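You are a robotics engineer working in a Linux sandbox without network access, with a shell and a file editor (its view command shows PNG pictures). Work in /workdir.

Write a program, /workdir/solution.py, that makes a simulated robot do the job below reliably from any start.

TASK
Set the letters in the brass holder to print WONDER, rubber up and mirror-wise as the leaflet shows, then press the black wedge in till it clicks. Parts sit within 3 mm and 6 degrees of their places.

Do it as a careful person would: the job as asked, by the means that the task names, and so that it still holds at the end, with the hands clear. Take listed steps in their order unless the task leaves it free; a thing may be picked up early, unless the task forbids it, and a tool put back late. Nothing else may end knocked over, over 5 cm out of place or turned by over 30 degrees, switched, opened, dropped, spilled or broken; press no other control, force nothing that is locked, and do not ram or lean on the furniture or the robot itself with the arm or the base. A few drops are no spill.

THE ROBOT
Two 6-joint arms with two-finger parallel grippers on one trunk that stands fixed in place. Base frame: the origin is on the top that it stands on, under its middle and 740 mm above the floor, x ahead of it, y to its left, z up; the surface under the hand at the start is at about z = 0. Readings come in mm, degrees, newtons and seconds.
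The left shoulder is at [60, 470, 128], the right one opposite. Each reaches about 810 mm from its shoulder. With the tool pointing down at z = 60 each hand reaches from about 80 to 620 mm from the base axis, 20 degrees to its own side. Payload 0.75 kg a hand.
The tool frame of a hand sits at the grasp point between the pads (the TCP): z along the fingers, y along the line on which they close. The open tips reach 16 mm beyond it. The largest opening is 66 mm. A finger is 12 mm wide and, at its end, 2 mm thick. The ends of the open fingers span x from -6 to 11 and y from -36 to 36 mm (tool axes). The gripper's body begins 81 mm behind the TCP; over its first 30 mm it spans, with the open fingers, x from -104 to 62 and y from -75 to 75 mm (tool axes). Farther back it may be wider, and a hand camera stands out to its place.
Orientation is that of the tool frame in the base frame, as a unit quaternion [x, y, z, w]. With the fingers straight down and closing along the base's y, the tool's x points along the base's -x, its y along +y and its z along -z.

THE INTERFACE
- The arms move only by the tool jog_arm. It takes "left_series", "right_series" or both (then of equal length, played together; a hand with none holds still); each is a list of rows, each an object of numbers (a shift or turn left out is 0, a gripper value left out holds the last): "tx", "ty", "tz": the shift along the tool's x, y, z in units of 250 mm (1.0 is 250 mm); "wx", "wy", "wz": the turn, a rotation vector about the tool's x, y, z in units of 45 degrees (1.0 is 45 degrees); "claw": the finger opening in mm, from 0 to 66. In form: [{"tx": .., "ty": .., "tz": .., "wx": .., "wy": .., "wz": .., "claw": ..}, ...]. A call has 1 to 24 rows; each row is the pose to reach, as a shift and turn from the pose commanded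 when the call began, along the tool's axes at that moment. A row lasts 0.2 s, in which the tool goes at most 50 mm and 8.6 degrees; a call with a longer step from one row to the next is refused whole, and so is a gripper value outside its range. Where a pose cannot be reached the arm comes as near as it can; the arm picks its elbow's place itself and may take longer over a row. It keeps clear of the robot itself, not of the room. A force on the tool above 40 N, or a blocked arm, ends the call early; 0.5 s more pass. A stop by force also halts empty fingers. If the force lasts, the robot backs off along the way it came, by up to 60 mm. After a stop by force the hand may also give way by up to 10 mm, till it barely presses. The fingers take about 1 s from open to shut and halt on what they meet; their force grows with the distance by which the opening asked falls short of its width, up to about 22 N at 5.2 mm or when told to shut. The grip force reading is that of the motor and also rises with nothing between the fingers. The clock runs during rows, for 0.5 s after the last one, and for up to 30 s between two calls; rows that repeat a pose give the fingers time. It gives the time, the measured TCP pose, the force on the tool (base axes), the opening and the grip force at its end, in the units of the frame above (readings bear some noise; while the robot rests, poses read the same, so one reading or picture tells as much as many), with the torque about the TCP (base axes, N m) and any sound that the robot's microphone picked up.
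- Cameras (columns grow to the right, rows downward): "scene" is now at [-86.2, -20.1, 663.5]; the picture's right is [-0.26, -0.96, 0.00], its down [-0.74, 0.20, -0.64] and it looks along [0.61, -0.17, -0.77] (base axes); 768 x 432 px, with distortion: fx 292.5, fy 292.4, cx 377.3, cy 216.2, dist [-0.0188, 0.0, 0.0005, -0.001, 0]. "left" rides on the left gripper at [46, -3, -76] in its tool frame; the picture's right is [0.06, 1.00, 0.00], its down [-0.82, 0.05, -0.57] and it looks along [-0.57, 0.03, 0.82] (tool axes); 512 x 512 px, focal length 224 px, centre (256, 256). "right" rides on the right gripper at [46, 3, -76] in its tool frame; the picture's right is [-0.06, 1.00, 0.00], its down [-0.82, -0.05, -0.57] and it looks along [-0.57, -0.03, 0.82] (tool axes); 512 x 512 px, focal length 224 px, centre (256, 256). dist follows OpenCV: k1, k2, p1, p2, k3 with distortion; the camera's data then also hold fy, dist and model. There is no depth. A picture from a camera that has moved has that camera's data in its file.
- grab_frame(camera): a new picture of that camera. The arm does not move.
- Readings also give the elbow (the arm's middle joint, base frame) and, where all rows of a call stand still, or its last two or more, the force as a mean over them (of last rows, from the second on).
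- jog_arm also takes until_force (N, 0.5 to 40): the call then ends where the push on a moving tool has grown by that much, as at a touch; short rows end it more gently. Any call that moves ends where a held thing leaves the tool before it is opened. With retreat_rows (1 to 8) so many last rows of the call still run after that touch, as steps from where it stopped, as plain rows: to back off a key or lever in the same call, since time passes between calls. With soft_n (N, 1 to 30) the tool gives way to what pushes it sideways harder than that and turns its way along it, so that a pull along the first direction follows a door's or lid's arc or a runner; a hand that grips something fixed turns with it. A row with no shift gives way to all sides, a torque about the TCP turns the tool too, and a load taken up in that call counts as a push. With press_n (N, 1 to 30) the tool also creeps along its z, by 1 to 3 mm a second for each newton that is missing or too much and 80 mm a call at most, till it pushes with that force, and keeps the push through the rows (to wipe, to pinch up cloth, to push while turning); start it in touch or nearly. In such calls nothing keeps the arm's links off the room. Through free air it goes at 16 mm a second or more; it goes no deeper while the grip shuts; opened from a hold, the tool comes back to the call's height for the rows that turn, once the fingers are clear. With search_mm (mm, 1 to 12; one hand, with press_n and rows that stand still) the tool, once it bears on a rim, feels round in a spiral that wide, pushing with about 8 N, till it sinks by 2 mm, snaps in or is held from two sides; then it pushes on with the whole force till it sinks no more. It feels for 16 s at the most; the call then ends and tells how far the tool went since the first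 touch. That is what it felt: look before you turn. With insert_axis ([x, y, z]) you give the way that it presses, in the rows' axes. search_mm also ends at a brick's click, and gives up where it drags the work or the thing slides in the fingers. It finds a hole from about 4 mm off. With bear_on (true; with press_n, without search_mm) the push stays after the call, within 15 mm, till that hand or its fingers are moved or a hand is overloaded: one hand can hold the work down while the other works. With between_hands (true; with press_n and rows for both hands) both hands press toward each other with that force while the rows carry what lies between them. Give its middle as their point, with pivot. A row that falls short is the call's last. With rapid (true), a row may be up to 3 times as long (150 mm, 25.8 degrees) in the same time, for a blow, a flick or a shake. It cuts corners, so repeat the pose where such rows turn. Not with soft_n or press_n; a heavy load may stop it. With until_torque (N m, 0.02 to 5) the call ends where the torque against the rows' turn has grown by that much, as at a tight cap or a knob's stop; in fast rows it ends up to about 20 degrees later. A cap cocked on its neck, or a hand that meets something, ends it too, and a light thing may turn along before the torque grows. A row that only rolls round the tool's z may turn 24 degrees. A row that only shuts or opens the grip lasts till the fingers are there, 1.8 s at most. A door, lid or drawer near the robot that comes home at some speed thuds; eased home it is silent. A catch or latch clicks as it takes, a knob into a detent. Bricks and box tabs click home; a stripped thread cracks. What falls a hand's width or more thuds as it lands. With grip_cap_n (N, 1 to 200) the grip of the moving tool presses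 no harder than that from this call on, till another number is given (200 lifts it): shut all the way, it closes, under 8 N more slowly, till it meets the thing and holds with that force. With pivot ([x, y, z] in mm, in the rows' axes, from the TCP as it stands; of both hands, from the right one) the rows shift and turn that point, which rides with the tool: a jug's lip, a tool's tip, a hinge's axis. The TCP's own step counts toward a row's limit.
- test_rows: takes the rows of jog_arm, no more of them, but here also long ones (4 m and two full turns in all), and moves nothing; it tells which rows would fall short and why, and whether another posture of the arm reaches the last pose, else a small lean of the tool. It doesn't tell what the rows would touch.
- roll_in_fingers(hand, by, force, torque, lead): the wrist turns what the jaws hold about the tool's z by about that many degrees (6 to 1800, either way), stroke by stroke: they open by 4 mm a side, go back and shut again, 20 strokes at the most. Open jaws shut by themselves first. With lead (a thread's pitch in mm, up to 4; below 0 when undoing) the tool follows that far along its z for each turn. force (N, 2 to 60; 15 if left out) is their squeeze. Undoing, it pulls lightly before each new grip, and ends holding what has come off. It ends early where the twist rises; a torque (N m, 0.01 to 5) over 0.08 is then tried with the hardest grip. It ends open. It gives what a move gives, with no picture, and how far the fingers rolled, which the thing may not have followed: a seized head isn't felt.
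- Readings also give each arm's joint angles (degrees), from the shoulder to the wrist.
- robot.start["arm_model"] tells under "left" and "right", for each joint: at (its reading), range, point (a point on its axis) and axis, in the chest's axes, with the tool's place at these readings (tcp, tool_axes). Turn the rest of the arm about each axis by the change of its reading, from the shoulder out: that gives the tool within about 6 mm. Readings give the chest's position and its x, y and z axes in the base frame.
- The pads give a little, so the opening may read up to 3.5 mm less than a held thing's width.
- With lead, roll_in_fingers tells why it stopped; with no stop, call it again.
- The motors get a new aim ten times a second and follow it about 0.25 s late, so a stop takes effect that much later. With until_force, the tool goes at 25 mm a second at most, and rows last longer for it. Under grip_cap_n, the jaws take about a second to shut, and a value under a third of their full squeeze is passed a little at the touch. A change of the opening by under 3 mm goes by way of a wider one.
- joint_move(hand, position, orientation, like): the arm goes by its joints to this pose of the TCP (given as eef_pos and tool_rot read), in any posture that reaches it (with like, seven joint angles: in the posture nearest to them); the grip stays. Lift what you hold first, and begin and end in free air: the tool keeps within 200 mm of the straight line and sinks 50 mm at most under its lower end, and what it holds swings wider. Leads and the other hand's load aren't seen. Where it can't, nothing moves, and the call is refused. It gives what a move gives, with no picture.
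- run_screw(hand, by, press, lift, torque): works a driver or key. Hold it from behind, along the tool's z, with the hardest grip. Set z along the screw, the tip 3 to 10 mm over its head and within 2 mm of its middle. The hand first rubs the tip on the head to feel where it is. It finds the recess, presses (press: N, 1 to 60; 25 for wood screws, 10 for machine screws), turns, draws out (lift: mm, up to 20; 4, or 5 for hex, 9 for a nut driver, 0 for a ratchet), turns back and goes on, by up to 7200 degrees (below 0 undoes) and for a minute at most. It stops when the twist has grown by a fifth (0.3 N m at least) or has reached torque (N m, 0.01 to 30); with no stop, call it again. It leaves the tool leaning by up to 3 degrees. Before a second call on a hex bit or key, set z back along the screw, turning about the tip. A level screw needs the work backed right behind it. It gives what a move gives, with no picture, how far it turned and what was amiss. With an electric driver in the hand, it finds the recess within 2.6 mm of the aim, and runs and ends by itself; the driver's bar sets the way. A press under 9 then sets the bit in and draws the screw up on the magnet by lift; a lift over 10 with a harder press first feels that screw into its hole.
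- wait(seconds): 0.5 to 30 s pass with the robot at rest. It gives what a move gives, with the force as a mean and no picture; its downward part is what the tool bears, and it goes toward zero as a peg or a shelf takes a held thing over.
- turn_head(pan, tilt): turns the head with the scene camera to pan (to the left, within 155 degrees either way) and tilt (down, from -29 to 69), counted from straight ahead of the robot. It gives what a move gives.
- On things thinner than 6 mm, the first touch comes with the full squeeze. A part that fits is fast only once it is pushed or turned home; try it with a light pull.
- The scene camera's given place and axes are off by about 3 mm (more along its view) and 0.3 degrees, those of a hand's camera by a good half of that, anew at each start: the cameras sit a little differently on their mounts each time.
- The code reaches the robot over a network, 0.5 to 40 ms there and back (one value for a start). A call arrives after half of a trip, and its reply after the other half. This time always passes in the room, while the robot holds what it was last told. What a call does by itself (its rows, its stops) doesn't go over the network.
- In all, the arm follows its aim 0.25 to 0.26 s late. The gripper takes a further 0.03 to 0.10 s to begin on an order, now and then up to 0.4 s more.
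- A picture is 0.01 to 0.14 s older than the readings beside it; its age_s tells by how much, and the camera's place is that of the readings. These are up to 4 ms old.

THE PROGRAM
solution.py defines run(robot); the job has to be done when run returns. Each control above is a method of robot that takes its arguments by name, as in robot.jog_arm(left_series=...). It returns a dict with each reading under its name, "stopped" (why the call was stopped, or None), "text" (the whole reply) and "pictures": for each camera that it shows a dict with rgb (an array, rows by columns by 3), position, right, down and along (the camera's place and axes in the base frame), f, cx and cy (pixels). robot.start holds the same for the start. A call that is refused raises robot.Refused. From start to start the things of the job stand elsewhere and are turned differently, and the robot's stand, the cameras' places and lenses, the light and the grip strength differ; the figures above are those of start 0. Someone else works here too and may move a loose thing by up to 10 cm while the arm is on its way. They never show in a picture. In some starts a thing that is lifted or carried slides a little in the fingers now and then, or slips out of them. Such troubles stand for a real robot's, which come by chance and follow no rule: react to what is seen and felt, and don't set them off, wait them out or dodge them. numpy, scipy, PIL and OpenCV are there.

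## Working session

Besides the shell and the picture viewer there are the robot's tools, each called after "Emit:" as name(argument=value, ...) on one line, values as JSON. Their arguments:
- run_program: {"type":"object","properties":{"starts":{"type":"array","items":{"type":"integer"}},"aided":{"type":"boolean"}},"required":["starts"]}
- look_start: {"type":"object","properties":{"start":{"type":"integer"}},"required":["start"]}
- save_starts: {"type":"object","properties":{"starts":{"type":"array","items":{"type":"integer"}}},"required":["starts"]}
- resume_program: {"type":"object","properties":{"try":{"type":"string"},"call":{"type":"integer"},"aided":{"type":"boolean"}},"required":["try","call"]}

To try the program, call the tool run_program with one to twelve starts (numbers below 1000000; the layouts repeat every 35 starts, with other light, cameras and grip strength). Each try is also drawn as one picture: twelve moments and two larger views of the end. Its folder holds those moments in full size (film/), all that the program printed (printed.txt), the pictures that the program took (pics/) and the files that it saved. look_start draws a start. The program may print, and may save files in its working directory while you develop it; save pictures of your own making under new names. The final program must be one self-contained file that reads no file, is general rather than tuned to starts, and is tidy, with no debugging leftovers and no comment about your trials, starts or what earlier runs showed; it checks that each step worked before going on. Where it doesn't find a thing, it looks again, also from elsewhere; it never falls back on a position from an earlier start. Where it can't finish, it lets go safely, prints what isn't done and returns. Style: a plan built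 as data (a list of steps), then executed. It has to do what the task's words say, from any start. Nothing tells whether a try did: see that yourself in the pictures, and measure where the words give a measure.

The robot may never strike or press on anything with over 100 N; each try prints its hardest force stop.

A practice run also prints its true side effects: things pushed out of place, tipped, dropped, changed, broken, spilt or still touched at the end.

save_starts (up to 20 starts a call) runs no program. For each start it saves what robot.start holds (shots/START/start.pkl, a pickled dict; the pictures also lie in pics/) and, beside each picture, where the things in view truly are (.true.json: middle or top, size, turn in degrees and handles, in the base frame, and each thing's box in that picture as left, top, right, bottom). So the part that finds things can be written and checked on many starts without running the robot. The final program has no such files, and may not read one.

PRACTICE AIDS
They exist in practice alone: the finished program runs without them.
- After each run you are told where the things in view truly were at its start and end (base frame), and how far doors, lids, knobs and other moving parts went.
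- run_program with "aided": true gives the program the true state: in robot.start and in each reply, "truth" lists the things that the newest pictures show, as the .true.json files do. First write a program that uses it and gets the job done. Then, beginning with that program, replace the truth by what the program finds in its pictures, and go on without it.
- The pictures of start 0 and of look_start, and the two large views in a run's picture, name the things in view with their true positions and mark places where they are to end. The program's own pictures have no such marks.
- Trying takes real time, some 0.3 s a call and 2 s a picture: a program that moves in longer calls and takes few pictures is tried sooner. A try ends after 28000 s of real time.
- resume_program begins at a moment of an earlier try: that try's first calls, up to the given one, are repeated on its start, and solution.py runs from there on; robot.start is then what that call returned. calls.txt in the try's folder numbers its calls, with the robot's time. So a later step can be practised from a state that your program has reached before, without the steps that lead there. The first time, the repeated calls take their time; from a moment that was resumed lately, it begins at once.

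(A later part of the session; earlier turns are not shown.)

```bash
cd /workdir && cat parts/p2.py
```

```text
# ----------------------------------------------------------------------------------------- vision

RED, YELLOW, DARK = range(3)                     # channels that set rubber, wood or brass, and
CHANNELS = np.array([[1, -1.4, 0.4], [0, 1, -1], [-1 / 3] * 3], np.float32)      # black apart
FINGER_OUTLINE = np.array([[15.3, 19.3, -20], [8.17, 0.48, 18.24], [-1.29, -0.22, 16.34],
                           [-14.5, 3.45, -20]])
Fit = namedtuple("Fit", "pose share count across")   # of the edge points met; across: not along x


class Solid:
    """Stacked rectangles (width, depth, z) of one colour; an open end adjoins another solid."""

    def __init__(self, channel, rings, bottom=True, top=True, seam=None, x=0.0):
        self.channel, self.seam = channel, seam
        self.corners = np.array([(x + sx * w / 2, sy * d / 2, z) for w, d, z in rings
                                 for sx, sy in ((1, -1), (1, 1), (-1, 1), (-1, -1))])
        last = len(self.corners) - 4
        self.faces = [(r + i, r + (i + 1) % 4, r + 4 + (i + 1) % 4, r + 4 + i)
                      for r in range(0, last, 4) for i in range(4)]
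        self.faces += [(3, 2, 1, 0)] * bottom + [tuple(range(last, last + 4))] * top
        a, b, c = (self.corners[[face[i] for face in self.faces]] for i in range(3))
        self.normals = np.cross(b - a, c - b)
        self.offsets = (self.normals * a).sum(1)

    def outline(self, eye):
        """The edges round the faces that an eye sees, all running the same way."""
        edges = {(face[i], face[(i + 1) % 4]) for i in range(4)
                 for face in itertools.compress(self.faces, self.normals @ eye > self.offsets)}
        return [(self.corners[i], self.corners[j], self.channel) for i, j in sorted(edges)
                if (j, i) not in edges
                and not self.corners[i, 2] == self.corners[j, 2] == self.seam]


class Shape:
    def __init__(self, *solids):
        self.solids = solids
        self.corners = np.vstack([solid.corners for solid in solids])
        self.middle = (self.corners.min(0) + self.corners.max(0)) / 2

    def outline(self, eye):
        return [edge for solid in self.solids for edge in solid.outline(eye)]

    def resting(self, rotation, x, y, z=0.0):
        """Its pose when it rests at height z, turned so, with its middle over x, y."""
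        middle, lowest = carry(rotation, self.middle), carry(rotation, self.corners)[:, 2].min()
        return shift(x - middle[0], y - middle[1], z - lowest) @ rotation


class FilledHolder(Shape):
    """The holder and the rubber of its letters.  Its end faces mirror the table and don't count."""

    def __init__(self, count, slack):
        length = row_end(count) + CHANNEL_END
        rings = [(length, DEPTH, FLOOR + z) for z in (WOOD_TOP, RUBBER_TOP)]
        rubber = Solid(RED, rings, x=slack + length / 2 - CHANNEL_END)
        super().__init__(*HOLDER.solids, *[rubber] * (count > 0))

    def outline(self, eye):
        return [(a, b, channel) for a, b, channel in super().outline(eye)
                if a[0] != b[0] or min(a[2], b[2]) >= RIM]


class Fingers:
    """The outline of both fingers in the tool's frame."""
    middle = np.zeros(3)

    def __init__(self, opening):
        one = FINGER_OUTLINE + (0, opening / 2, 0)
        self.sides = one, one * (1, -1, 1)

    def outline(self, _eye):
        return [(a, b, DARK) for line in (self.sides[0], self.sides[1][::-1])
                for a, b in zip(line, line[1:])]


def stamp_shape(width):
    return Shape(Solid(YELLOW, [(width, DEPTH, 0), (width, DEPTH, WOOD_TOP)], top=False,
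                       seam=WOOD_TOP),
                 Solid(RED, [(width, DEPTH, WOOD_TOP), (width, DEPTH, RUBBER_TOP)], bottom=False))


SHAPES = {letter: stamp_shape(WIDTH[letter]) for letter in GLYPHS}
SHAPES[WEDGE] = Shape(Solid(DARK, [(WEDGE_FOOT, DEPTH, 0), (WIDTH[WEDGE], DEPTH, WEDGE_TAPER),
                                   (WIDTH[WEDGE], DEPTH, WEDGE_TOP)]))
TOPS = {name: Shape(shape.solids[-1]) for name, shape in SHAPES.items()}
HOLDER = Shape(Solid(YELLOW, [(HOLDER_LENGTH, HOLDER_WIDTH, 1),
                              (HOLDER_LENGTH, HOLDER_WIDTH, RIM)]))


def remap(image, pixels):
    grid = np.float32(pixels).reshape(len(pixels), -1, 2)
    values = cv2.remap(image, grid, None, cv2.INTER_LINEAR, borderMode=cv2.BORDER_REPLICATE)
    return values.reshape(pixels.shape[:-1] + image.shape[2:])


def likeness(a, b):
    a, b = a - a.mean(), b - b.mean()
    return float((a * b).sum() / (np.linalg.norm(a) * np.linalg.norm(b) + 1e-9))


def spread_of(place, tilt):
    """How far a guess at a resting piece may be off, about and along its own axes."""
    up = abs(place[2, :3])
    return np.r_[tilt + (6 - tilt) * up, 4 + up]


def camera_pose(picture):
    axes = np.array([picture["right"], picture["down"], picture["along"]]).T
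    return pose(picture["position"], Rotation.from_matrix(axes).as_matrix())


class View:
    """A picture, balanced so that the table is a middle grey, and its camera's pose."""

    def __init__(self, picture, camera):
        self.camera = camera
        self.focal = np.array([picture["f"], picture.get("fy", picture["f"])])
        self.centre = np.array([picture["cx"], picture["cy"]]) - 0.5
        rgb = np.float32(picture["rgb"])
        if "dist" in picture:
            lens = np.eye(3)
            lens[[0, 1], [0, 1]], lens[:2, 2] = self.focal, self.centre
            rgb = cv2.undistort(rgb, lens, np.array(picture["dist"], float))
        lit = rgb[::4, ::4].reshape(-1, 3)
        lit = lit[lit.min(1) > 0.55 * np.percentile(lit.min(1), 85)]
        tint = np.median(lit / lit.mean(1, keepdims=True), 0)
        self.rgb = np.float32(rgb * 140 / (tint * np.median(lit.mean(1))))
        self.channels = self.rgb @ CHANNELS.T
        soft = cv2.GaussianBlur(self.channels, (0, 0), 0.8)
        self.grey = -soft[..., DARK]
        self.redness = soft[..., RED] / (self.grey + 20)
        self.yellowness = soft[..., YELLOW] / (self.grey + 20)
        self.warmth = self.redness + 1.4 * self.yellowness
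        self.tints = np.clip(np.dstack([self.redness, self.yellowness, 0.5 - self.grey / 280]), 0, 0.5)
        self.blind = np.ones(rgb.shape[:2], np.uint8)
        self.blind[5:-5, 5:-5] = 0

    def project(self, points):
        local = carry(inverse(self.camera), points)
        return self.focal * local[..., :2] / np.maximum(local[..., 2:], 5) + self.centre

    def drop(self, pixels, z):
        """The points at height z that these pixels show."""
        flat = (np.asarray(pixels, float) - self.centre) / self.focal
        rays = np.concatenate([flat, np.ones_like(flat[..., :1])], -1) @ self.camera[:3, :3].T
        eye = self.camera[:3, 3]
        return eye + rays * (z - eye[2]) / np.minimum(rays[..., 2:], -1e-3)

    def cover(self, mask, points, margin=4):
        """Paint the outline of a convex thing into a mask."""
        hull = cv2.convexHull(np.int32(np.clip(self.project(points), -4000, 4000)))
        cv2.fillConvexPoly(mask, hull, 1)
        if margin:
            cv2.polylines(mask, [hull], True, 1, 2 * margin)
        return mask

    def hide_fingers(self, tool, opening):
        for side in Fingers(opening).sides:
            outer, tip, heel, inner = self.project(carry(tool, side))
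            away = np.sign(outer[0] - tip[0]) * 600
            edge = np.int32([outer + (away, -70), outer, tip, heel, heel + 8 * (inner - heel),
                             outer + (away, 600)])
            cv2.fillPoly(self.blind, [edge], 1)
            cv2.polylines(self.blind, [edge], True, 1, 7)
        self.blind[470:] = 1

    def hidden(self, pixels, blind=None):
        blind = self.blind if blind is None else blind
        pixels = np.int32(np.clip(pixels + 0.5, 0, np.array(blind.shape[::-1]) - 1))
        return blind[pixels[..., 1], pixels[..., 0]] > 0

    def sample(self, image, points):
        return remap(image, self.project(points))

    def edge_points(self, shape, place, blind, spacing=5):
        """Points along the outline in view: in the shape's frame, their direction and channel."""
        found = [np.zeros((0, 7))]
        for a, b, channel in shape.outline(carry(inverse(place), self.camera[:3, 3])):
            part = np.linspace(0, 1, 60)
            pixels = self.project(carry(place, a + np.outer(part, b - a)))
            run = np.r_[0, np.cumsum(np.minimum(np.hypot(*np.diff(pixels, axis=0).T), 30))]
            count = int((run[-1] - 4) / spacing)
            if count > 0:
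                part = np.interp(2 + (np.arange(count) + 0.5) * (run[-1] - 4) / count, run, part)
                way = np.r_[(b - a) / np.linalg.norm(b - a), channel]
                found.append(np.c_[a + np.outer(part, b - a), np.tile(way, (count, 1))])
        found = np.vstack(found)
        found = found[~self.hidden(self.project(carry(place, found[:, :3])), blind)]
        return found[:, :3], found[:, 3:6], np.int32(found[:, 6])

    def find_edges(self, place, points, ways, channels, reach, on_brass):
        """Seek each edge across its line, where its channel falls off toward the outside."""
        pixels = self.project(carry(place, points))
        along = self.project(carry(place, points + 0.1 * ways)) - pixels
        along /= np.linalg.norm(along, axis=1, keepdims=True) + 1e-9
        outward = along[:, ::-1] * (-1, 1)
        steps = np.arange(-reach - 2, reach + 2.01, 0.25)
        grid = (pixels[:, None, None] + steps[:, None, None] * outward[:, None, None]
                + np.arange(-2, 3)[:, None] * along[:, None, None])
        index = np.arange(len(points))
        profile = remap(self.channels, grid).mean(2)[index, :, channels]
        fall = -4 * gaussian_filter1d(profile, 2.4, axis=1, order=1)[:, 7:-7]
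        if on_brass:
            fall[channels == YELLOW] = abs(fall[channels == YELLOW])
        steps, middle = steps[8:-8], fall[:, 1:-1]
        peaks = np.where((middle > fall[:, :-2]) & (middle >= fall[:, 2:]), middle, 0)
        best = np.argmax(peaks * np.exp(-0.5 * (steps / reach) ** 2), 1)
        a, b, c = (fall[index, best + i] for i in range(3))
        offset = steps[best] + 0.125 * (a - c) / np.minimum(a - 2 * b + c, -1e-6)
        clear = peaks[index, best] > np.where(channels == DARK, 7, 3)
        return pixels + np.where(clear, offset, 0)[:, None] * outward, outward, clear

    def fit(self, shape, guess, spread, reaches=(6, 4, 3, 2, 2), blind=None, on_brass=False):
        """Lay a shape's outline on the picture's edges.

        spread tells how far the guess may be off: turns about, then shifts along its own axes.
        """
        def moved(change):
            rotation = spin(change[:3])
            return guess @ pose(shape.middle + change[3:] - rotation @ shape.middle, rotation)

        change, firmness = np.zeros(6), np.diag(np.power(spread, -2.0))
        for reach in reaches:
            points, ways, channels = self.edge_points(shape, moved(change), blind)
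            if len(points) < 4:
                return Fit(guess, 0.0, 0, 0)
            edges, outward, clear = self.find_edges(moved(change), points, ways, channels, reach,
                                                    on_brass)

            def misses(change):
                return ((self.project(carry(moved(change), points)) - edges) * outward).sum(1)

            slopes = np.array([misses(change + 0.01 * step) - misses(change - 0.01 * step)
                               for step in np.eye(6)]).T / 0.02
            for scale in (reach / 2, reach / 3, reach / 4):
                miss = misses(change)
                weighed = slopes.T * clear / (1 + (miss / scale) ** 2) ** 2 / (0.2 * reach) ** 2
                change = change - np.linalg.solve(weighed @ slopes + firmness,
                                                  weighed @ miss + firmness @ change)
        met = clear & (abs(misses(change)) < 1.0)
        return Fit(moved(change), met.mean(), met.sum(), met[abs(ways[:, 0]) < 0.5].sum())

    def best_outline(self, shape, places, blind=None, gap=2.5):
        """Of poses round the middle one, that with the colours most sharply inside: (score, pose)."""
        guess = places[len(places) // 2]
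        points, ways, channels = self.edge_points(shape, guess, np.zeros_like(self.blind), 7)
        if not len(points):
            return 0.0, guess
        ends = np.einsum("nij,kpj->knpi", places[:, :3, :3], np.array([points, points + ways]))
        pixels, ahead = self.project(ends + places[:, None, :3, 3])
        outward = (ahead - pixels)[..., ::-1] * (-1, 1)
        outward *= gap / (np.linalg.norm(outward, axis=-1, keepdims=True) + 1e-9)
        seen = ~self.hidden(pixels, blind)
        step = remap(self.tints, pixels - outward) - remap(self.tints, pixels + outward)
        step = step[:, np.arange(len(points)), channels]
        score = (step * seen).sum(1) / (seen.sum(1) + 0.15 * len(points))
        score *= 1 - np.linalg.norm(places[:, :3, 3] - guess[:3, 3], axis=1) / 400
        return score.max(), places[np.argmax(score)]

    def blobs(self, mask, least):
        """The pixels of each connected patch of a mask."""
        count, labels, stats, _ = cv2.connectedComponentsWithStats(np.uint8(mask))
        return [np.argwhere(labels[y:y + h, x:x + w] == i)[:, ::-1] + (x, y)
                for i, (x, y, w, h, area) in enumerate(stats) if i and area >= least]

    def things(self, where, least):
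        """The patches of wood and rubber, and the black patches beside them."""
        brass = cv2.erode(np.uint8(self.yellowness > 0.5), np.ones((3, 3)))
        where = where & (cv2.dilate(brass, np.ones((9, 9))) == 0)
        warm, taken = self.blobs(where & (self.warmth > 0.25), least), np.zeros_like(self.blind)
        for pixels in warm:
            self.cover(taken, self.drop(pixels, 0), 3)
        return warm, self.blobs(where & (taken == 0) & (self.grey < 72), least)

    def ground(self):
        """The point of the table behind each pixel."""
        return self.drop(np.moveaxis(np.indices(self.grey.shape)[::-1], 0, -1), 0)

    def shows(self, point, radius=0.0):
        """Whether what lies round a point is in the clear, and seen from steeply above."""
        ray = self.camera[:3, 3] - point
        around = point + radius * np.array([[1, 0, 0], [0, 1, 0], [-1, 0, 0], [0, -1, 0]])
        return np.hypot(*ray[:2]) < 1.1 * ray[2] and not self.hidden(self.project(around)).any()

    def face(self, place, width, z=GLYPH_TOP - 0.3):
        """The ink on a stamp's top, laid out like the glyphs."""
        ticks = (np.arange(14) - 6.5) / 16
        points = np.stack(np.broadcast_arrays(ticks * width, -ticks[:, None] * DEPTH, z), -1)
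        return -self.sample(self.rgb, carry(place, points))[..., 0]

    def reads(self, letter, place):
        return likeness(self.face(place, WIDTH[letter]), GLYPHS[letter])

    def label(self, letter, place):
        """How much better index letters show on the y sides of a stamp than on its x sides."""
        eye, marks = carry(inverse(place), self.camera[:3, 3]), 0.0
        for axis, sign in ((1, 1), (0, -1)):
            half = (WIDTH[letter], DEPTH)[axis] / 2
            slant = (abs(eye[axis]) - half) / np.linalg.norm(eye)
            if slant > 0.15:
                points = np.zeros((15, 15, 3))
                points[..., axis] = np.sign(eye[axis]) * half
                points[..., 1 - axis] = np.linspace(-5, 5, 15)
                points[..., 2] = np.linspace(9, 22, 15)[:, None]
                wood = self.sample(self.grey, carry(place, points))
                marks += sign * (wood.std(1).mean() / wood.mean() - 0.04)
        return marks

    def rubber_tops(self, z):
        """Guesses at the pose of each red top: (pose, extent along x, extent along y)."""
        red = cv2.morphologyEx(np.uint8(self.redness > 0.26), cv2.MORPH_CLOSE, np.ones((5, 5)))
        for pixels in self.blobs(red, 60):
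            points = self.drop(pixels, z + RUBBER_TOP - 0.6)
            (x, y), (a, b), yaw = cv2.minAreaRect(np.float32(points[:, :2]))
            if 10 < min(a, b) and max(a, b) < 38 and self.hidden(pixels).mean() < 0.15:
                yield upright(x, y, yaw, z), a, b

    def read_stamp(self, top, a, b, tilt):
        """Which letter a red top shows: (letter, fit), or None."""
        guesses = []
        for quarter, letter in itertools.product(range(4), GLYPHS):
            if quarter < 2 or letter not in TWO_WAY:
                place, (along, across) = top @ turn(z=90 * quarter), ((a, b), (b, a))[quarter % 2]
                misfit = abs(np.log(along / across * DEPTH / WIDTH[letter]))
                guesses.append((self.reads(letter, place) - misfit, letter, place))
        results = []
        for _, letter, place in sorted(guesses, key=lambda guess: -guess[0])[:4]:
            fit = self.fit(SHAPES[letter], place, spread_of(place, tilt), (4, 3, 2, 2))
            match = self.reads(letter, fit.pose)
            if match > 0.68 and fit.share > 0.55:
                hint = np.clip(self.label(letter, fit.pose), -0.05, 0.05) * (letter == "O")
                results.append((match + 0.2 * fit.share + hint, letter, fit))
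        return max(results, key=lambda result: result[0])[1:] if results else None

    def make_out(self, name, point, rests, z, tilt):
        """The fit of a piece that rests in one of these ways near a point, or None."""
        shape, guesses, ticks = SHAPES[name], [], np.linspace(-7.5, 7.5, 11)
        for rest, yaw in itertools.product(rests, range(0, 360, 12)):
            place = shape.resting(turn(z=yaw) @ rest, *point[:2], z)
            guesses.append(self.best_outline(shape, nudges(place, ticks, ticks, [0]), gap=2))
        fits = [self.fit(shape, place, spread_of(place, tilt), (4, 3, 2, 2))
                for _, place in sorted(guesses, key=lambda guess: -guess[0])[:4]]
        fit = max(fits, key=lambda fit: fit.share * np.sqrt(fit.count))
        return fit if fit.share > 0.7 and fit.count > 7 else None
```

```bash
cd /workdir && cat parts/p4.py
```

```text
# --------------------------------------------------------------------------------------- the room

BODY = np.array([[[-30, -75, -112], [30, 75, -81]], [[-106, -23, -135], [-30, 23, -81]],
                 [[30, -10, -90], [62, 10, -66]], [[-32, -32, -220], [32, 32, -112]]], float)
BODY += np.array([[-8], [8]])                    # boxes round the hand, with a margin
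FIXED = np.array([(10, 0, z, 28) for z in range(0, 480, 30)]        # balls round the head's post
                 + [(*shoulder[:2], z, 62) for shoulder in SHOULDER.values() for z in (40, 110)]
                 + [(*shoulder[:2] + 82 * spin((0, 0, angle))[:2, 0], 3, 18)
                    for shoulder in SHOULDER.values() for angle in range(0, 360, 15)])
RIM_BALLS = np.array([(x, y, RIM - 5, 5) for x in range(-72, 73, 6) for y in (-15, 15)]
                     + [(x, y, RIM - 5, 5) for x in (-72, 72) for y in (-8, 0, 8)], float)
LEAFLET_LEAN, LONGEST_SPAN = np.radians(36), 594.0
FINGERTIP = np.array([3.0, 0.0, 17.0])
TUMBLED = (turn(y=90), turn(x=90), turn(x=180))
GRASPS = sorted((abs(pitch) / 12 + abs(along) / 2 + abs(skew) * 0.6, pitch, along, skew)
                for pitch in (0, 12, -12, 24, -24, 34, -36, -48)
                for along in (0, 4, -4) for skew in (0, 15, -15, 30, -30))
TRAVEL_HEIGHT, LOOK_HEIGHT, LAST_LOOK = 100.0, 75.0, 26.0    # the last two: over a grasp
DETOUR = 5.0                                     # the cost of putting a piece down on the way
Setting = namedtuple("Setting", "cost facing entry end")     # entry and end: along the holder


def finger_boxes(opening):
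    one = np.array([[[-4, 0, 6], [10, 5, 18]], [[-7, 0, -6], [13, 12, 6]],
                    [[-15, 0, -30], [16, 24, -6]], [[-20, 0, -81], [20, 40, -30]]], float)
    one[..., 1] += opening / 2
    return np.concatenate([one, np.sort(one * (1, -1, 1), axis=1)])


def to_wrist(hand, tool):
    return tool[:3, 3] - HAND_LENGTH * tool[:3, 2] - SHOULDER[hand]


def within_reach(hand, tool):
    """A pose drawn in toward the shoulder as far as the arm needs it."""
    wrist = to_wrist(hand, tool)
    part = np.sqrt((LONGEST_SPAN - 4) ** 2 - wrist[2] ** 2) / np.hypot(*wrist[:2])
    return shift(*wrist[:2] * min(part - 1, 0)) @ tool


def lifted(hand, tool, height):
    """A pose higher up: plumb as far as the things on the table reach, then back along the tool."""
    plumb = np.clip(60 - tool[2, 3], 0, height)
    return within_reach(hand, shift(z=plumb) @ tool @ shift(z=(height - plumb) / tool[2, 2]))


def to_polar(hand, tool):
    """A pose as bearing and distance from the shoulder, height, heading and lean."""
    x, y, z = tool[:3, 3] - SHOULDER[hand]
    joints = joints_for(hand, tool)
    heading = np.degrees(np.arctan2(-tool[0, 1], tool[1, 1]))
    heading = joints[0] - joints[5] + wrap(heading - joints[0] + joints[5])
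    lean = spin_of(inverse(turn(z=heading) @ DOWN) @ tool)
    return np.r_[np.degrees(np.arctan2(y, x)), np.hypot(x, y), z, heading, lean]


def sweep(hand, stops):
    """The poses of a sweep round the shoulder through polar stops."""
    tools = []
    for a, b in zip(stops, stops[1:]):
        length = np.linalg.norm((np.radians(b[0] - a[0]) * max(a[1], b[1]), *(b - a)[1:3]))
        count = 1 + int(max(length / 30, np.linalg.norm((b - a)[3:]) / 7))
        for bearing, distance, z, heading, *lean in np.linspace(a, b, count + 1)[1:]:
            position = SHOULDER[hand] + spin((0, 0, bearing)) @ (distance, 0, z)
            tools.append(pose(position) @ turn(z=heading) @ DOWN @ turn(*lean))
    return tools


def sweeps(hand, start, goal):
    """Ways from one pose to another: the direct one, then ways over the open middle."""
    ends = to_polar(hand, start), to_polar(hand, goal)
    yield sweep(hand, ends)
    for z, turning in itertools.product((5, 100), (0, 1)):
        hubs = []
        for bearing, _, _, heading, *_ in ends:
            inward = np.clip(bearing, *sorted(-SIDE[hand] * np.array([20, 60])))
            hubs.append(np.r_[inward, 330, z, heading + turning * (inward - bearing), 0, 0, 0])
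        yield sweep(hand, (ends[0], *hubs, ends[1]))


def pitch_of(tool):
    """How far a tool is turned from straight down about the line on which its fingers close."""
    return np.degrees(np.arctan2(tool[2, 0], -tool[2, 2]))


def grasp_width(name, hold):
    return np.ptp(SHAPES[name].corners @ hold[:3, 1])


def holds(name, piece):
    """The ways to take a piece from above, as (effort, the tool's pose in the piece's frame)."""
    corners = carry(piece, SHAPES[name].corners)
    x, y, _ = carry(piece, SHAPES[name].middle)
    z = max(corners[:, 2].max() - 7.4, corners[:, 2].min() + 11)
    for effort, pitch, along, skew in GRASPS:
        for axis, side in itertools.product(np.argsort(abs(piece[2, :3]))[:2], (90, -90)):
            heading = np.degrees(np.arctan2(piece[1, axis], piece[0, axis])) + side + skew
            tip = upright(x, y, heading, z) @ shift(x=along) @ turn(y=pitch) @ DOWN @ shift(z=6)
            yield effort, inverse(piece) @ tip @ pose(-FINGERTIP)


def gripped(name, hold):
    """A hold after the fingers have squared the piece up and centred it between them."""
    middle, piece = SHAPES[name].middle, inverse(hold)
    piece = turned(piece, righting(piece, axis=1), middle)
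    return inverse(shift(y=-carry(piece, middle)[1]) @ piece)


class Room:
    """What is known of the things on the table."""

    def __init__(self, arms):
        self.arms = arms
        self.wall, self.leaflet = -590.0, upright(430, -200, 0)
        self.holder = None
        self.row = []            # the pieces that are set
        self.slack = 0.0         # how far they stand from the holder's plain end
        self.pieces = {}         # the poses of the loose ones that have been told apart
        self.dropped = set()     # the pieces that may have tumbled
        self.failed = []         # the hands and tool poses that did not get at a piece
        self.spots = []          # where something small has been seen
        self.shades = []         # a raster over the table, what the head sees worst coming first

    def on_table(self, points):
        x, y = points[..., 0], points[..., 1]
        return ((carry(inverse(self.leaflet), points)[..., 0] < -4) & (np.hypot(x, y) > 72)
                & (x > -40) & (y > self.wall + 8) & (y < 235))

    def in_holder(self, point, margin=0.0):
        if self.holder is None:
            return False
        x, y, _ = abs(carry(inverse(self.holder), point))
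        return x < HOLDER_LENGTH / 2 + margin and y < HOLDER_WIDTH / 2 + margin

    def seat(self, name):
        return self.holder @ shift(slot(name) + self.slack, 0, FLOOR)

    def middle(self, name):
        return carry(self.pieces[name], SHAPES[name].middle)

    def map_bounds(self, view):
        """Find the dark foot of the side wall and the bright foot of the leaflet."""
        ys = np.arange(-700.0, -540.0)
        floor = np.stack(np.broadcast_arrays(np.arange(200.0, 460, 5)[:, None], ys, 0), -1)
        profile = np.median(view.sample(view.grey, floor), 0)
        self.wall = ys[np.argmax(gaussian_filter1d(profile, 14) - gaussian_filter1d(profile, 3))]
        places = nudges(upright(0, -200, 0), range(360, 620, 3), [0], range(-12, 13))
        line = np.array([(x, y, 0, 1) for y in range(-150, 151, 10) for x in (-5, 5)])
        grey = view.sample(view.grey, np.einsum("nij,pj->npi", places[:, :3], line))
        step = np.minimum(grey[:, 1::2] - grey[:, ::2], 50).mean(1)
        self.leaflet = places[np.argmax(step - 0.05 * places[:, 0, 3])]

    def map_holder(self, view, table):
        """Find the holder, but not which way round it lies; tells whether it was found."""
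        fits = []
        for pixels in view.blobs(table & (view.yellowness > 0.42), 80):
            (x, y), (a, b), yaw = cv2.minAreaRect(np.float32(view.drop(pixels, 15)[:, :2]))
            if max(a, b) > 80:
                places = nudges(upright(x, y, yaw + 90 * (b > a)), range(-40, 41, 4),
                                range(-9, 10, 3), range(-8, 9, 2))
                _, guess = view.best_outline(HOLDER, places)
                fits.append(view.fit(HOLDER, guess, (0.1, 0.1, 4, 6, 6, 0.5), (3, 2, 2)))
        fit = max(fits, key=lambda fit: fit.count, default=None)
        if fit is None or fit.share < 0.4:
            return False
        if self.holder is None:
            self.holder = upright(*fit.pose[:2, 3], yaw_of(fit.pose))
        swing = wrap(yaw_of(fit.pose) - yaw_of(self.holder), 180)
        if apart(fit.pose, self.holder) > 12 or abs(swing) > 8:
            self.holder = upright(*fit.pose[:2, 3], yaw_of(self.holder) + swing)
        return True

    def survey(self, view):
        """Take stock from the head's picture; tells whether the holder is in it."""
        self.map_bounds(view)
        table = self.on_table(view.ground()) & (view.blind == 0)
        found = self.map_holder(view, table)
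        for pixels in itertools.chain(*view.things(table & ~self.holder_mask(view, 1), 12)):
            points = view.drop(pixels, 16)
            if np.ptp(points, axis=0).max() < 70:
                self.spots = self.spots_beyond(points.mean(0), 12) + [points.mean(0)]
        raster = np.array(list(itertools.product((90, 200, 310, 420), range(-520, 200, 130), [16])))
        around = np.array(list(itertools.product(range(-60, 61, 10), range(-60, 61, 10), [0])))
        light = view.sample(view.grey, raster[:, None] + around).mean(1)
        self.shades = [point for point in raster[np.argsort(light)]
                       if self.on_table(point) and np.hypot(*(point - SHOULDER["right"])[:2]) > 90]
        return found

    def holder_mask(self, view, margin):
        """The pixels that show the holder and the row in it."""
        mask = np.zeros_like(view.blind)
        if self.holder is not None:
            view.cover(mask, carry(self.holder, HOLDER.corners), margin)
            for name in self.row:
                view.cover(mask, carry(self.seat(name), SHAPES[name].corners), margin)
        return mask > 0

    def rest_height(self, point):
        return FLOOR if self.in_holder(point, -8) else 0.0

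    def read(self, view, tilt):
        """The loose stamps that stand in a hand's picture, as (letter, fit), the nearest first."""
        found = []
        for z in (0.0, FLOOR):
            for top, a, b in view.rubber_tops(z):
                point = carry(top, (0, 0, RUBBER_TOP))
                if self.on_table(point) and self.rest_height(point) == z and view.shows(point):
                    found.append(view.read_stamp(top, a, b, tilt))
        return sorted((stamp for stamp in found if stamp and stamp[0] not in self.row),
                      key=lambda stamp: apart(stamp[1].pose, view.camera))

    def notice(self, view, tilt):
        """Note what a hand's picture shows, and strike out what has gone.

        Gives the patches of wood that are no standing stamp.
        """
        seen, known = {}, np.uint8(self.holder_mask(view, 6))
        for letter, fit in self.read(view, tilt):
            seen[letter] = fit.pose
            view.cover(known, carry(fit.pose, SHAPES[letter].corners))
        warm, dark = view.things(self.on_table(view.ground()) & (known == 0) & (view.blind == 0), 90)
        warm = [view.drop(pixels, 14).mean(0) for pixels in warm]
        spots = list(warm)
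        for pixels in dark:
            spot, rests = view.drop(pixels, 16).mean(0), [np.eye(4)]
            if WEDGE not in self.row and view.shows(spot, 16):
                rests += TUMBLED[:2] * (WEDGE in self.dropped)
                fit = view.make_out(WEDGE, spot, rests, 0, tilt)
                if fit:
                    seen[WEDGE] = fit.pose
                    spots.append(spot)
        self.spots = [spot for spot in self.spots if not view.shows(spot, 20)]
        self.spots += [spot for spot in spots if view.shows(spot, 20)]
        for name in list(self.pieces):
            point = self.middle(name)
            if view.shows(point, 20) and all(np.linalg.norm(point - spot) > 24 for spot in spots):
                self.forget(name)
        for name, place in seen.items():
            self.note(name, place)
        return warm

    def note(self, name, place):
        point = carry(place, SHAPES[name].middle)
        rotation = turn(*righting(place)) @ pose(rotation=place[:3, :3])
        self.pieces[name] = SHAPES[name].resting(rotation, *point[:2], self.rest_height(point))

    def spots_beyond(self, point, distance):
        return [spot for spot in self.spots if np.hypot(*(spot - point)[:2]) > distance]

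    def strangers(self):
        """The spots at which no known piece stands."""
        return [spot for spot in self.spots if not self.in_holder(spot, 6) and all(
            np.hypot(*(spot - self.middle(name))[:2]) > 26 for name in self.pieces)]

    def forget(self, name):
        self.spots = self.spots_beyond(self.middle(name), 20)
        del self.pieces[name]

    def balls(self, without=None, holder=True):
        """Balls (x, y, z, radius) round all that stands about."""
        balls = [FIXED] + [[(*spot, 16)] for spot in self.strangers()]
        balls += [[(*self.middle(name), 16)] for name in self.pieces if name != without]
        if holder and self.holder is not None:
            balls.append(np.c_[carry(self.holder, RIM_BALLS[:, :3]), RIM_BALLS[:, 3]])
            balls += [[(*carry(self.seat(name), (0, 0, 21)), 10)] for name in self.row]
        return np.vstack(balls)

    def clearance(self, hand, tool, opening, balls):
        """How many mm a pose is from touching something or from the arm's limits."""
        joints = joints_for(hand, tool)
        limits = (LONGEST_SPAN - np.linalg.norm(to_wrist(hand, tool)), joints[4] - 14,
                  3 * np.min((joints - JOINT_RANGE[0], JOINT_RANGE[1] - joints)) - 24)
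        crook = SHOULDER[hand][1] + 300 * np.prod(np.sin(np.radians(joints[:2])))
        boxes = np.concatenate([BODY, finger_boxes(opening)])
        local = carry(inverse(tool), balls[:, :3])[:, None]
        outside = np.maximum(np.maximum(boxes[:, 0] - local, local - boxes[:, 1]), 0)
        loose = (np.linalg.norm(outside, axis=-1) - balls[:, 3:]).min()
        corners = carry(tool, boxes[:, np.indices((2, 2, 2)).reshape(3, 8).T, range(3)])
        _, y, z = corners.reshape(-1, 3).T
        behind = carry(inverse(self.leaflet), corners)[..., 0].ravel()
        leaflet = z * np.sin(LEAFLET_LEAN) - behind * np.cos(LEAFLET_LEAN)
        other_job = np.minimum(np.maximum(235 - y, z - 60), np.maximum(275 - y, z - 145))
        return min(*limits, crook - self.wall - 42, loose, z.min(), y.min() - self.wall - 4,
                   leaflet.min(), other_job.min())

    def strain(self, hand, tools, opening, balls, leeway=4):
        """What it costs to bring the tool to these poses; infinite where it does not fit."""
        least = np.inf
        for tool in tools:
            least = min(least, self.clearance(hand, tool, opening, balls))
            if least < -leeway:
                return np.inf
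        if not all(map(self.arms[hand].can_take, tools)):
            return np.inf
        return max(0, 12 - least) / 8 + max(0, -least) * 2 + 0.5 * (hand == "left")

    def route(self, hand, start, goal, opening):
        """The poses of the first way to a goal that keeps clear of all things."""
        start, above = (lifted(hand, tool, max(0, TRAVEL_HEIGHT - tool[2, 3]))
                        for tool in (start, goal))
        balls, ways = self.balls(), []
        enough = min(12, *(self.clearance(hand, tool, opening, balls) for tool in (start, above)))
        for tools in sweeps(hand, start, above):
            least = min(self.clearance(hand, tool, opening, balls) for tool in tools)
            ways.append((least - 100 * (not all(map(self.arms[hand].can_take, tools))), tools))
            if ways[-1][0] > enough - 2:
                break
        return [start, *max(ways, key=lambda way: way[0])[1], goal]

    def viewpoint(self, arm, point, distance, headings=range(0, 360, 30)):
        """A hand and a pose from which its camera has a point in the clear part of its picture."""
        balls, options, least, best = self.balls(), [], np.inf, None
        for hand, heading, pitch, aside in itertools.product(SIDE, headings, (0, 18, -18, -34),
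                                                             (0, 60, -60)):
            tool = (pose(point) @ turn(z=heading) @ turn(y=pitch) @ DOWN
                    @ shift(0.09 * distance - 46, aside, 76 - distance))
            rolling = abs(joints_for(hand, tool)[5] - arm.joints()[5]) / 150
            effort = abs(pitch) / 12 + abs(aside) / 40 + (rolling if hand == arm.hand else 3)
            options.append((effort, hand, tool))
        for effort, hand, tool in sorted(options, key=lambda option: option[0]):
            if effort < least and (cost := effort + self.strain(hand, [tool], 60, balls)) < least:
                least, best = cost, (hand, tool)
        return best

    def table_strain(self, hand, name, piece, hold, leeway=4):
        tools = [piece @ hold, *(lifted(hand, piece @ hold, z) for z in (LAST_LOOK, LOOK_HEIGHT))]
        return self.strain(hand, tools, grasp_width(name, hold) + 13, self.balls(name), leeway)

    def setting(self, hand, name, hold, leeway=0):
        """The best way to set a piece that is held so, if there is one.

        Where the plain end is hard to get at, the row stays short of it until later pieces push it.
        """
        if (abs(hold[1, 1]) < 0.99 or hold[2, 2] > -0.75
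                or carry(hold, FINGERTIP)[2] < RIM - FLOOR + 1.5):
            return None
        balls, best = self.balls(without=name, holder=False), Setting(np.inf, None, 0, 0)
        most = min(most_slack(name), self.slack if self.row else np.inf)
        for slack, half in itertools.product(np.unique(np.minimum(range(0, 100, 15), most)),
                                             range(1 + (name in TWO_WAY))):
            end = slot(name) + slack
            entry = slot(name) + GAP + (self.slack if self.row else slack)
            if name == WEDGE:
                entry = end = slot(name) + self.slack / 2
            if slack / 25 < best.cost:
                tools = [self.holder @ upright(x, 0, 180 * half, FLOOR + z) @ hold
                         for x, z in ((end, 0), (entry, 0), (entry, 36))]
                tools.append(lifted(hand, tools[0], 55))
                stretch = max(np.linalg.norm(to_wrist(hand, tool)) for tool in tools[:2]) - 545
                cost = (slack / 25 + max(0, stretch) / 10
                        + self.strain(hand, tools, DEPTH + 10, balls, leeway))
                if cost < best.cost:
                    best = Setting(cost, turn(z=180 * half), entry, end)
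        return best if best.cost < np.inf else None

    def free_places(self, name):
        """Roomy places on the table, the handiest first."""
        balls = self.balls(without=name)
        places = np.array(list(itertools.product(range(170, 420, 30), range(-390, 130, 30), [16])))
        room = (np.linalg.norm(places[:, None] - balls[:, :3], axis=-1) - balls[:, 3]).min(1)
        room = np.minimum(room, -carry(inverse(self.leaflet), places)[:, 0] - 40)
        cost = np.linalg.norm(places - (280, -130, 16), axis=1) - 4 * np.minimum(room, 75)
        return places[np.argsort(cost)][room[np.argsort(cost)] > 34]

    def best_setters(self, name):
        """The few hands and holds that set a piece most easily, as (cost, hand, hold)."""
        ways, least = [], np.inf
        for effort, hold in itertools.takewhile(lambda way: way[0] < least + 1.5,
                                                holds(name, np.eye(4))):
            for hand in SIDE:
                if setting := self.setting(hand, name, hold):
                    ways.append((effort + setting.cost, hand, hold))
                    least = min(least, ways[-1][0])
        return sorted((way for way in ways if way[0] < least + 1.5), key=lambda way: way[0])

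    def stopover(self, hand, name, hold, piece):
        """A pose on the table from which a piece that is held so is nearer to being set."""
        rests = [piece @ turn(*hold[:3, 1] * angle) for angle in (0, 90, -90)]
        rests = [pose(rotation=spin(righting(rest)) @ rest[:3, :3]) for rest in rests]
        rest = min(rests, key=lambda rest: lean_of(rest) + 1000 * (abs(pitch_of(rest @ hold)) > 62))
        pitch = pitch_of(rest @ hold)            # what the wrist can't turn, the piece tips back
        rest = rest @ turn(*hold[:3, 1] * (np.clip(pitch, -40, 36) - pitch))
        setters, fitting = self.best_setters(name), []
        for x, y, _ in self.free_places(name)[:60]:
            goals = [SHAPES[name].resting(turn(z=yaw) @ rest, x, y) for yaw in range(0, 360, 30)]
            costs = [self.table_strain(hand, name, goal, hold) for goal in goals]
            for i in np.argsort(costs)[:np.sum(np.less(costs, 2))]:
                fitting.append(goals[i])
                flat = turned(goals[i], righting(goals[i]), (0, 0, 0))
                if lean_of(rest) > 45 or any(self.table_strain(other, name, flat, way) < 1.1
                                             for _, other, way in setters):
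                    return goals[i]
        return fitting[0] if fitting else None

    def best_pick(self, name, piece):
        """The cheapest hand and hold to pick a piece up with, and whether they can set it."""
        least, best, setters = np.inf, None, self.best_setters(name)
        detour = DETOUR + (setters[0][0] if setters else 0)
        for effort, hold in itertools.takewhile(lambda way: way[0] < least, holds(name, piece)):
            for hand in SIDE:
                cost = effort + 2 * DETOUR * sum(
                    hand == other and apart(piece @ hold, tool) < 20
                    and angle_between(piece @ hold, tool) < 8 for other, tool in self.failed)
                if cost < least and (cost := cost + self.table_strain(hand, name, piece, hold)) < least:
                    onward = detour * (1 if lean_of(piece) < 45 else 2 - self.rights(piece, hold))
                    setting = lean_of(piece) < 45 and self.setting(hand, name, hold)
                    direct = bool(setting) and effort + setting.cost < onward
                    cost += effort + setting.cost if direct else onward
                    if cost < least:
                        least, best = cost, (hand, hold, direct)
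        return best

    @staticmethod
    def rights(piece, hold):
        """Whether a quarter turn of the wrist brings a tumbled piece nearer to standing."""
        rests = (piece @ turn(*hold[:3, 1] * angle) for angle in (90, -90))
        return any(lean_of(rest) < lean_of(piece) - 45 and abs(pitch_of(rest @ hold)) < 57
                   for rest in rests)
```

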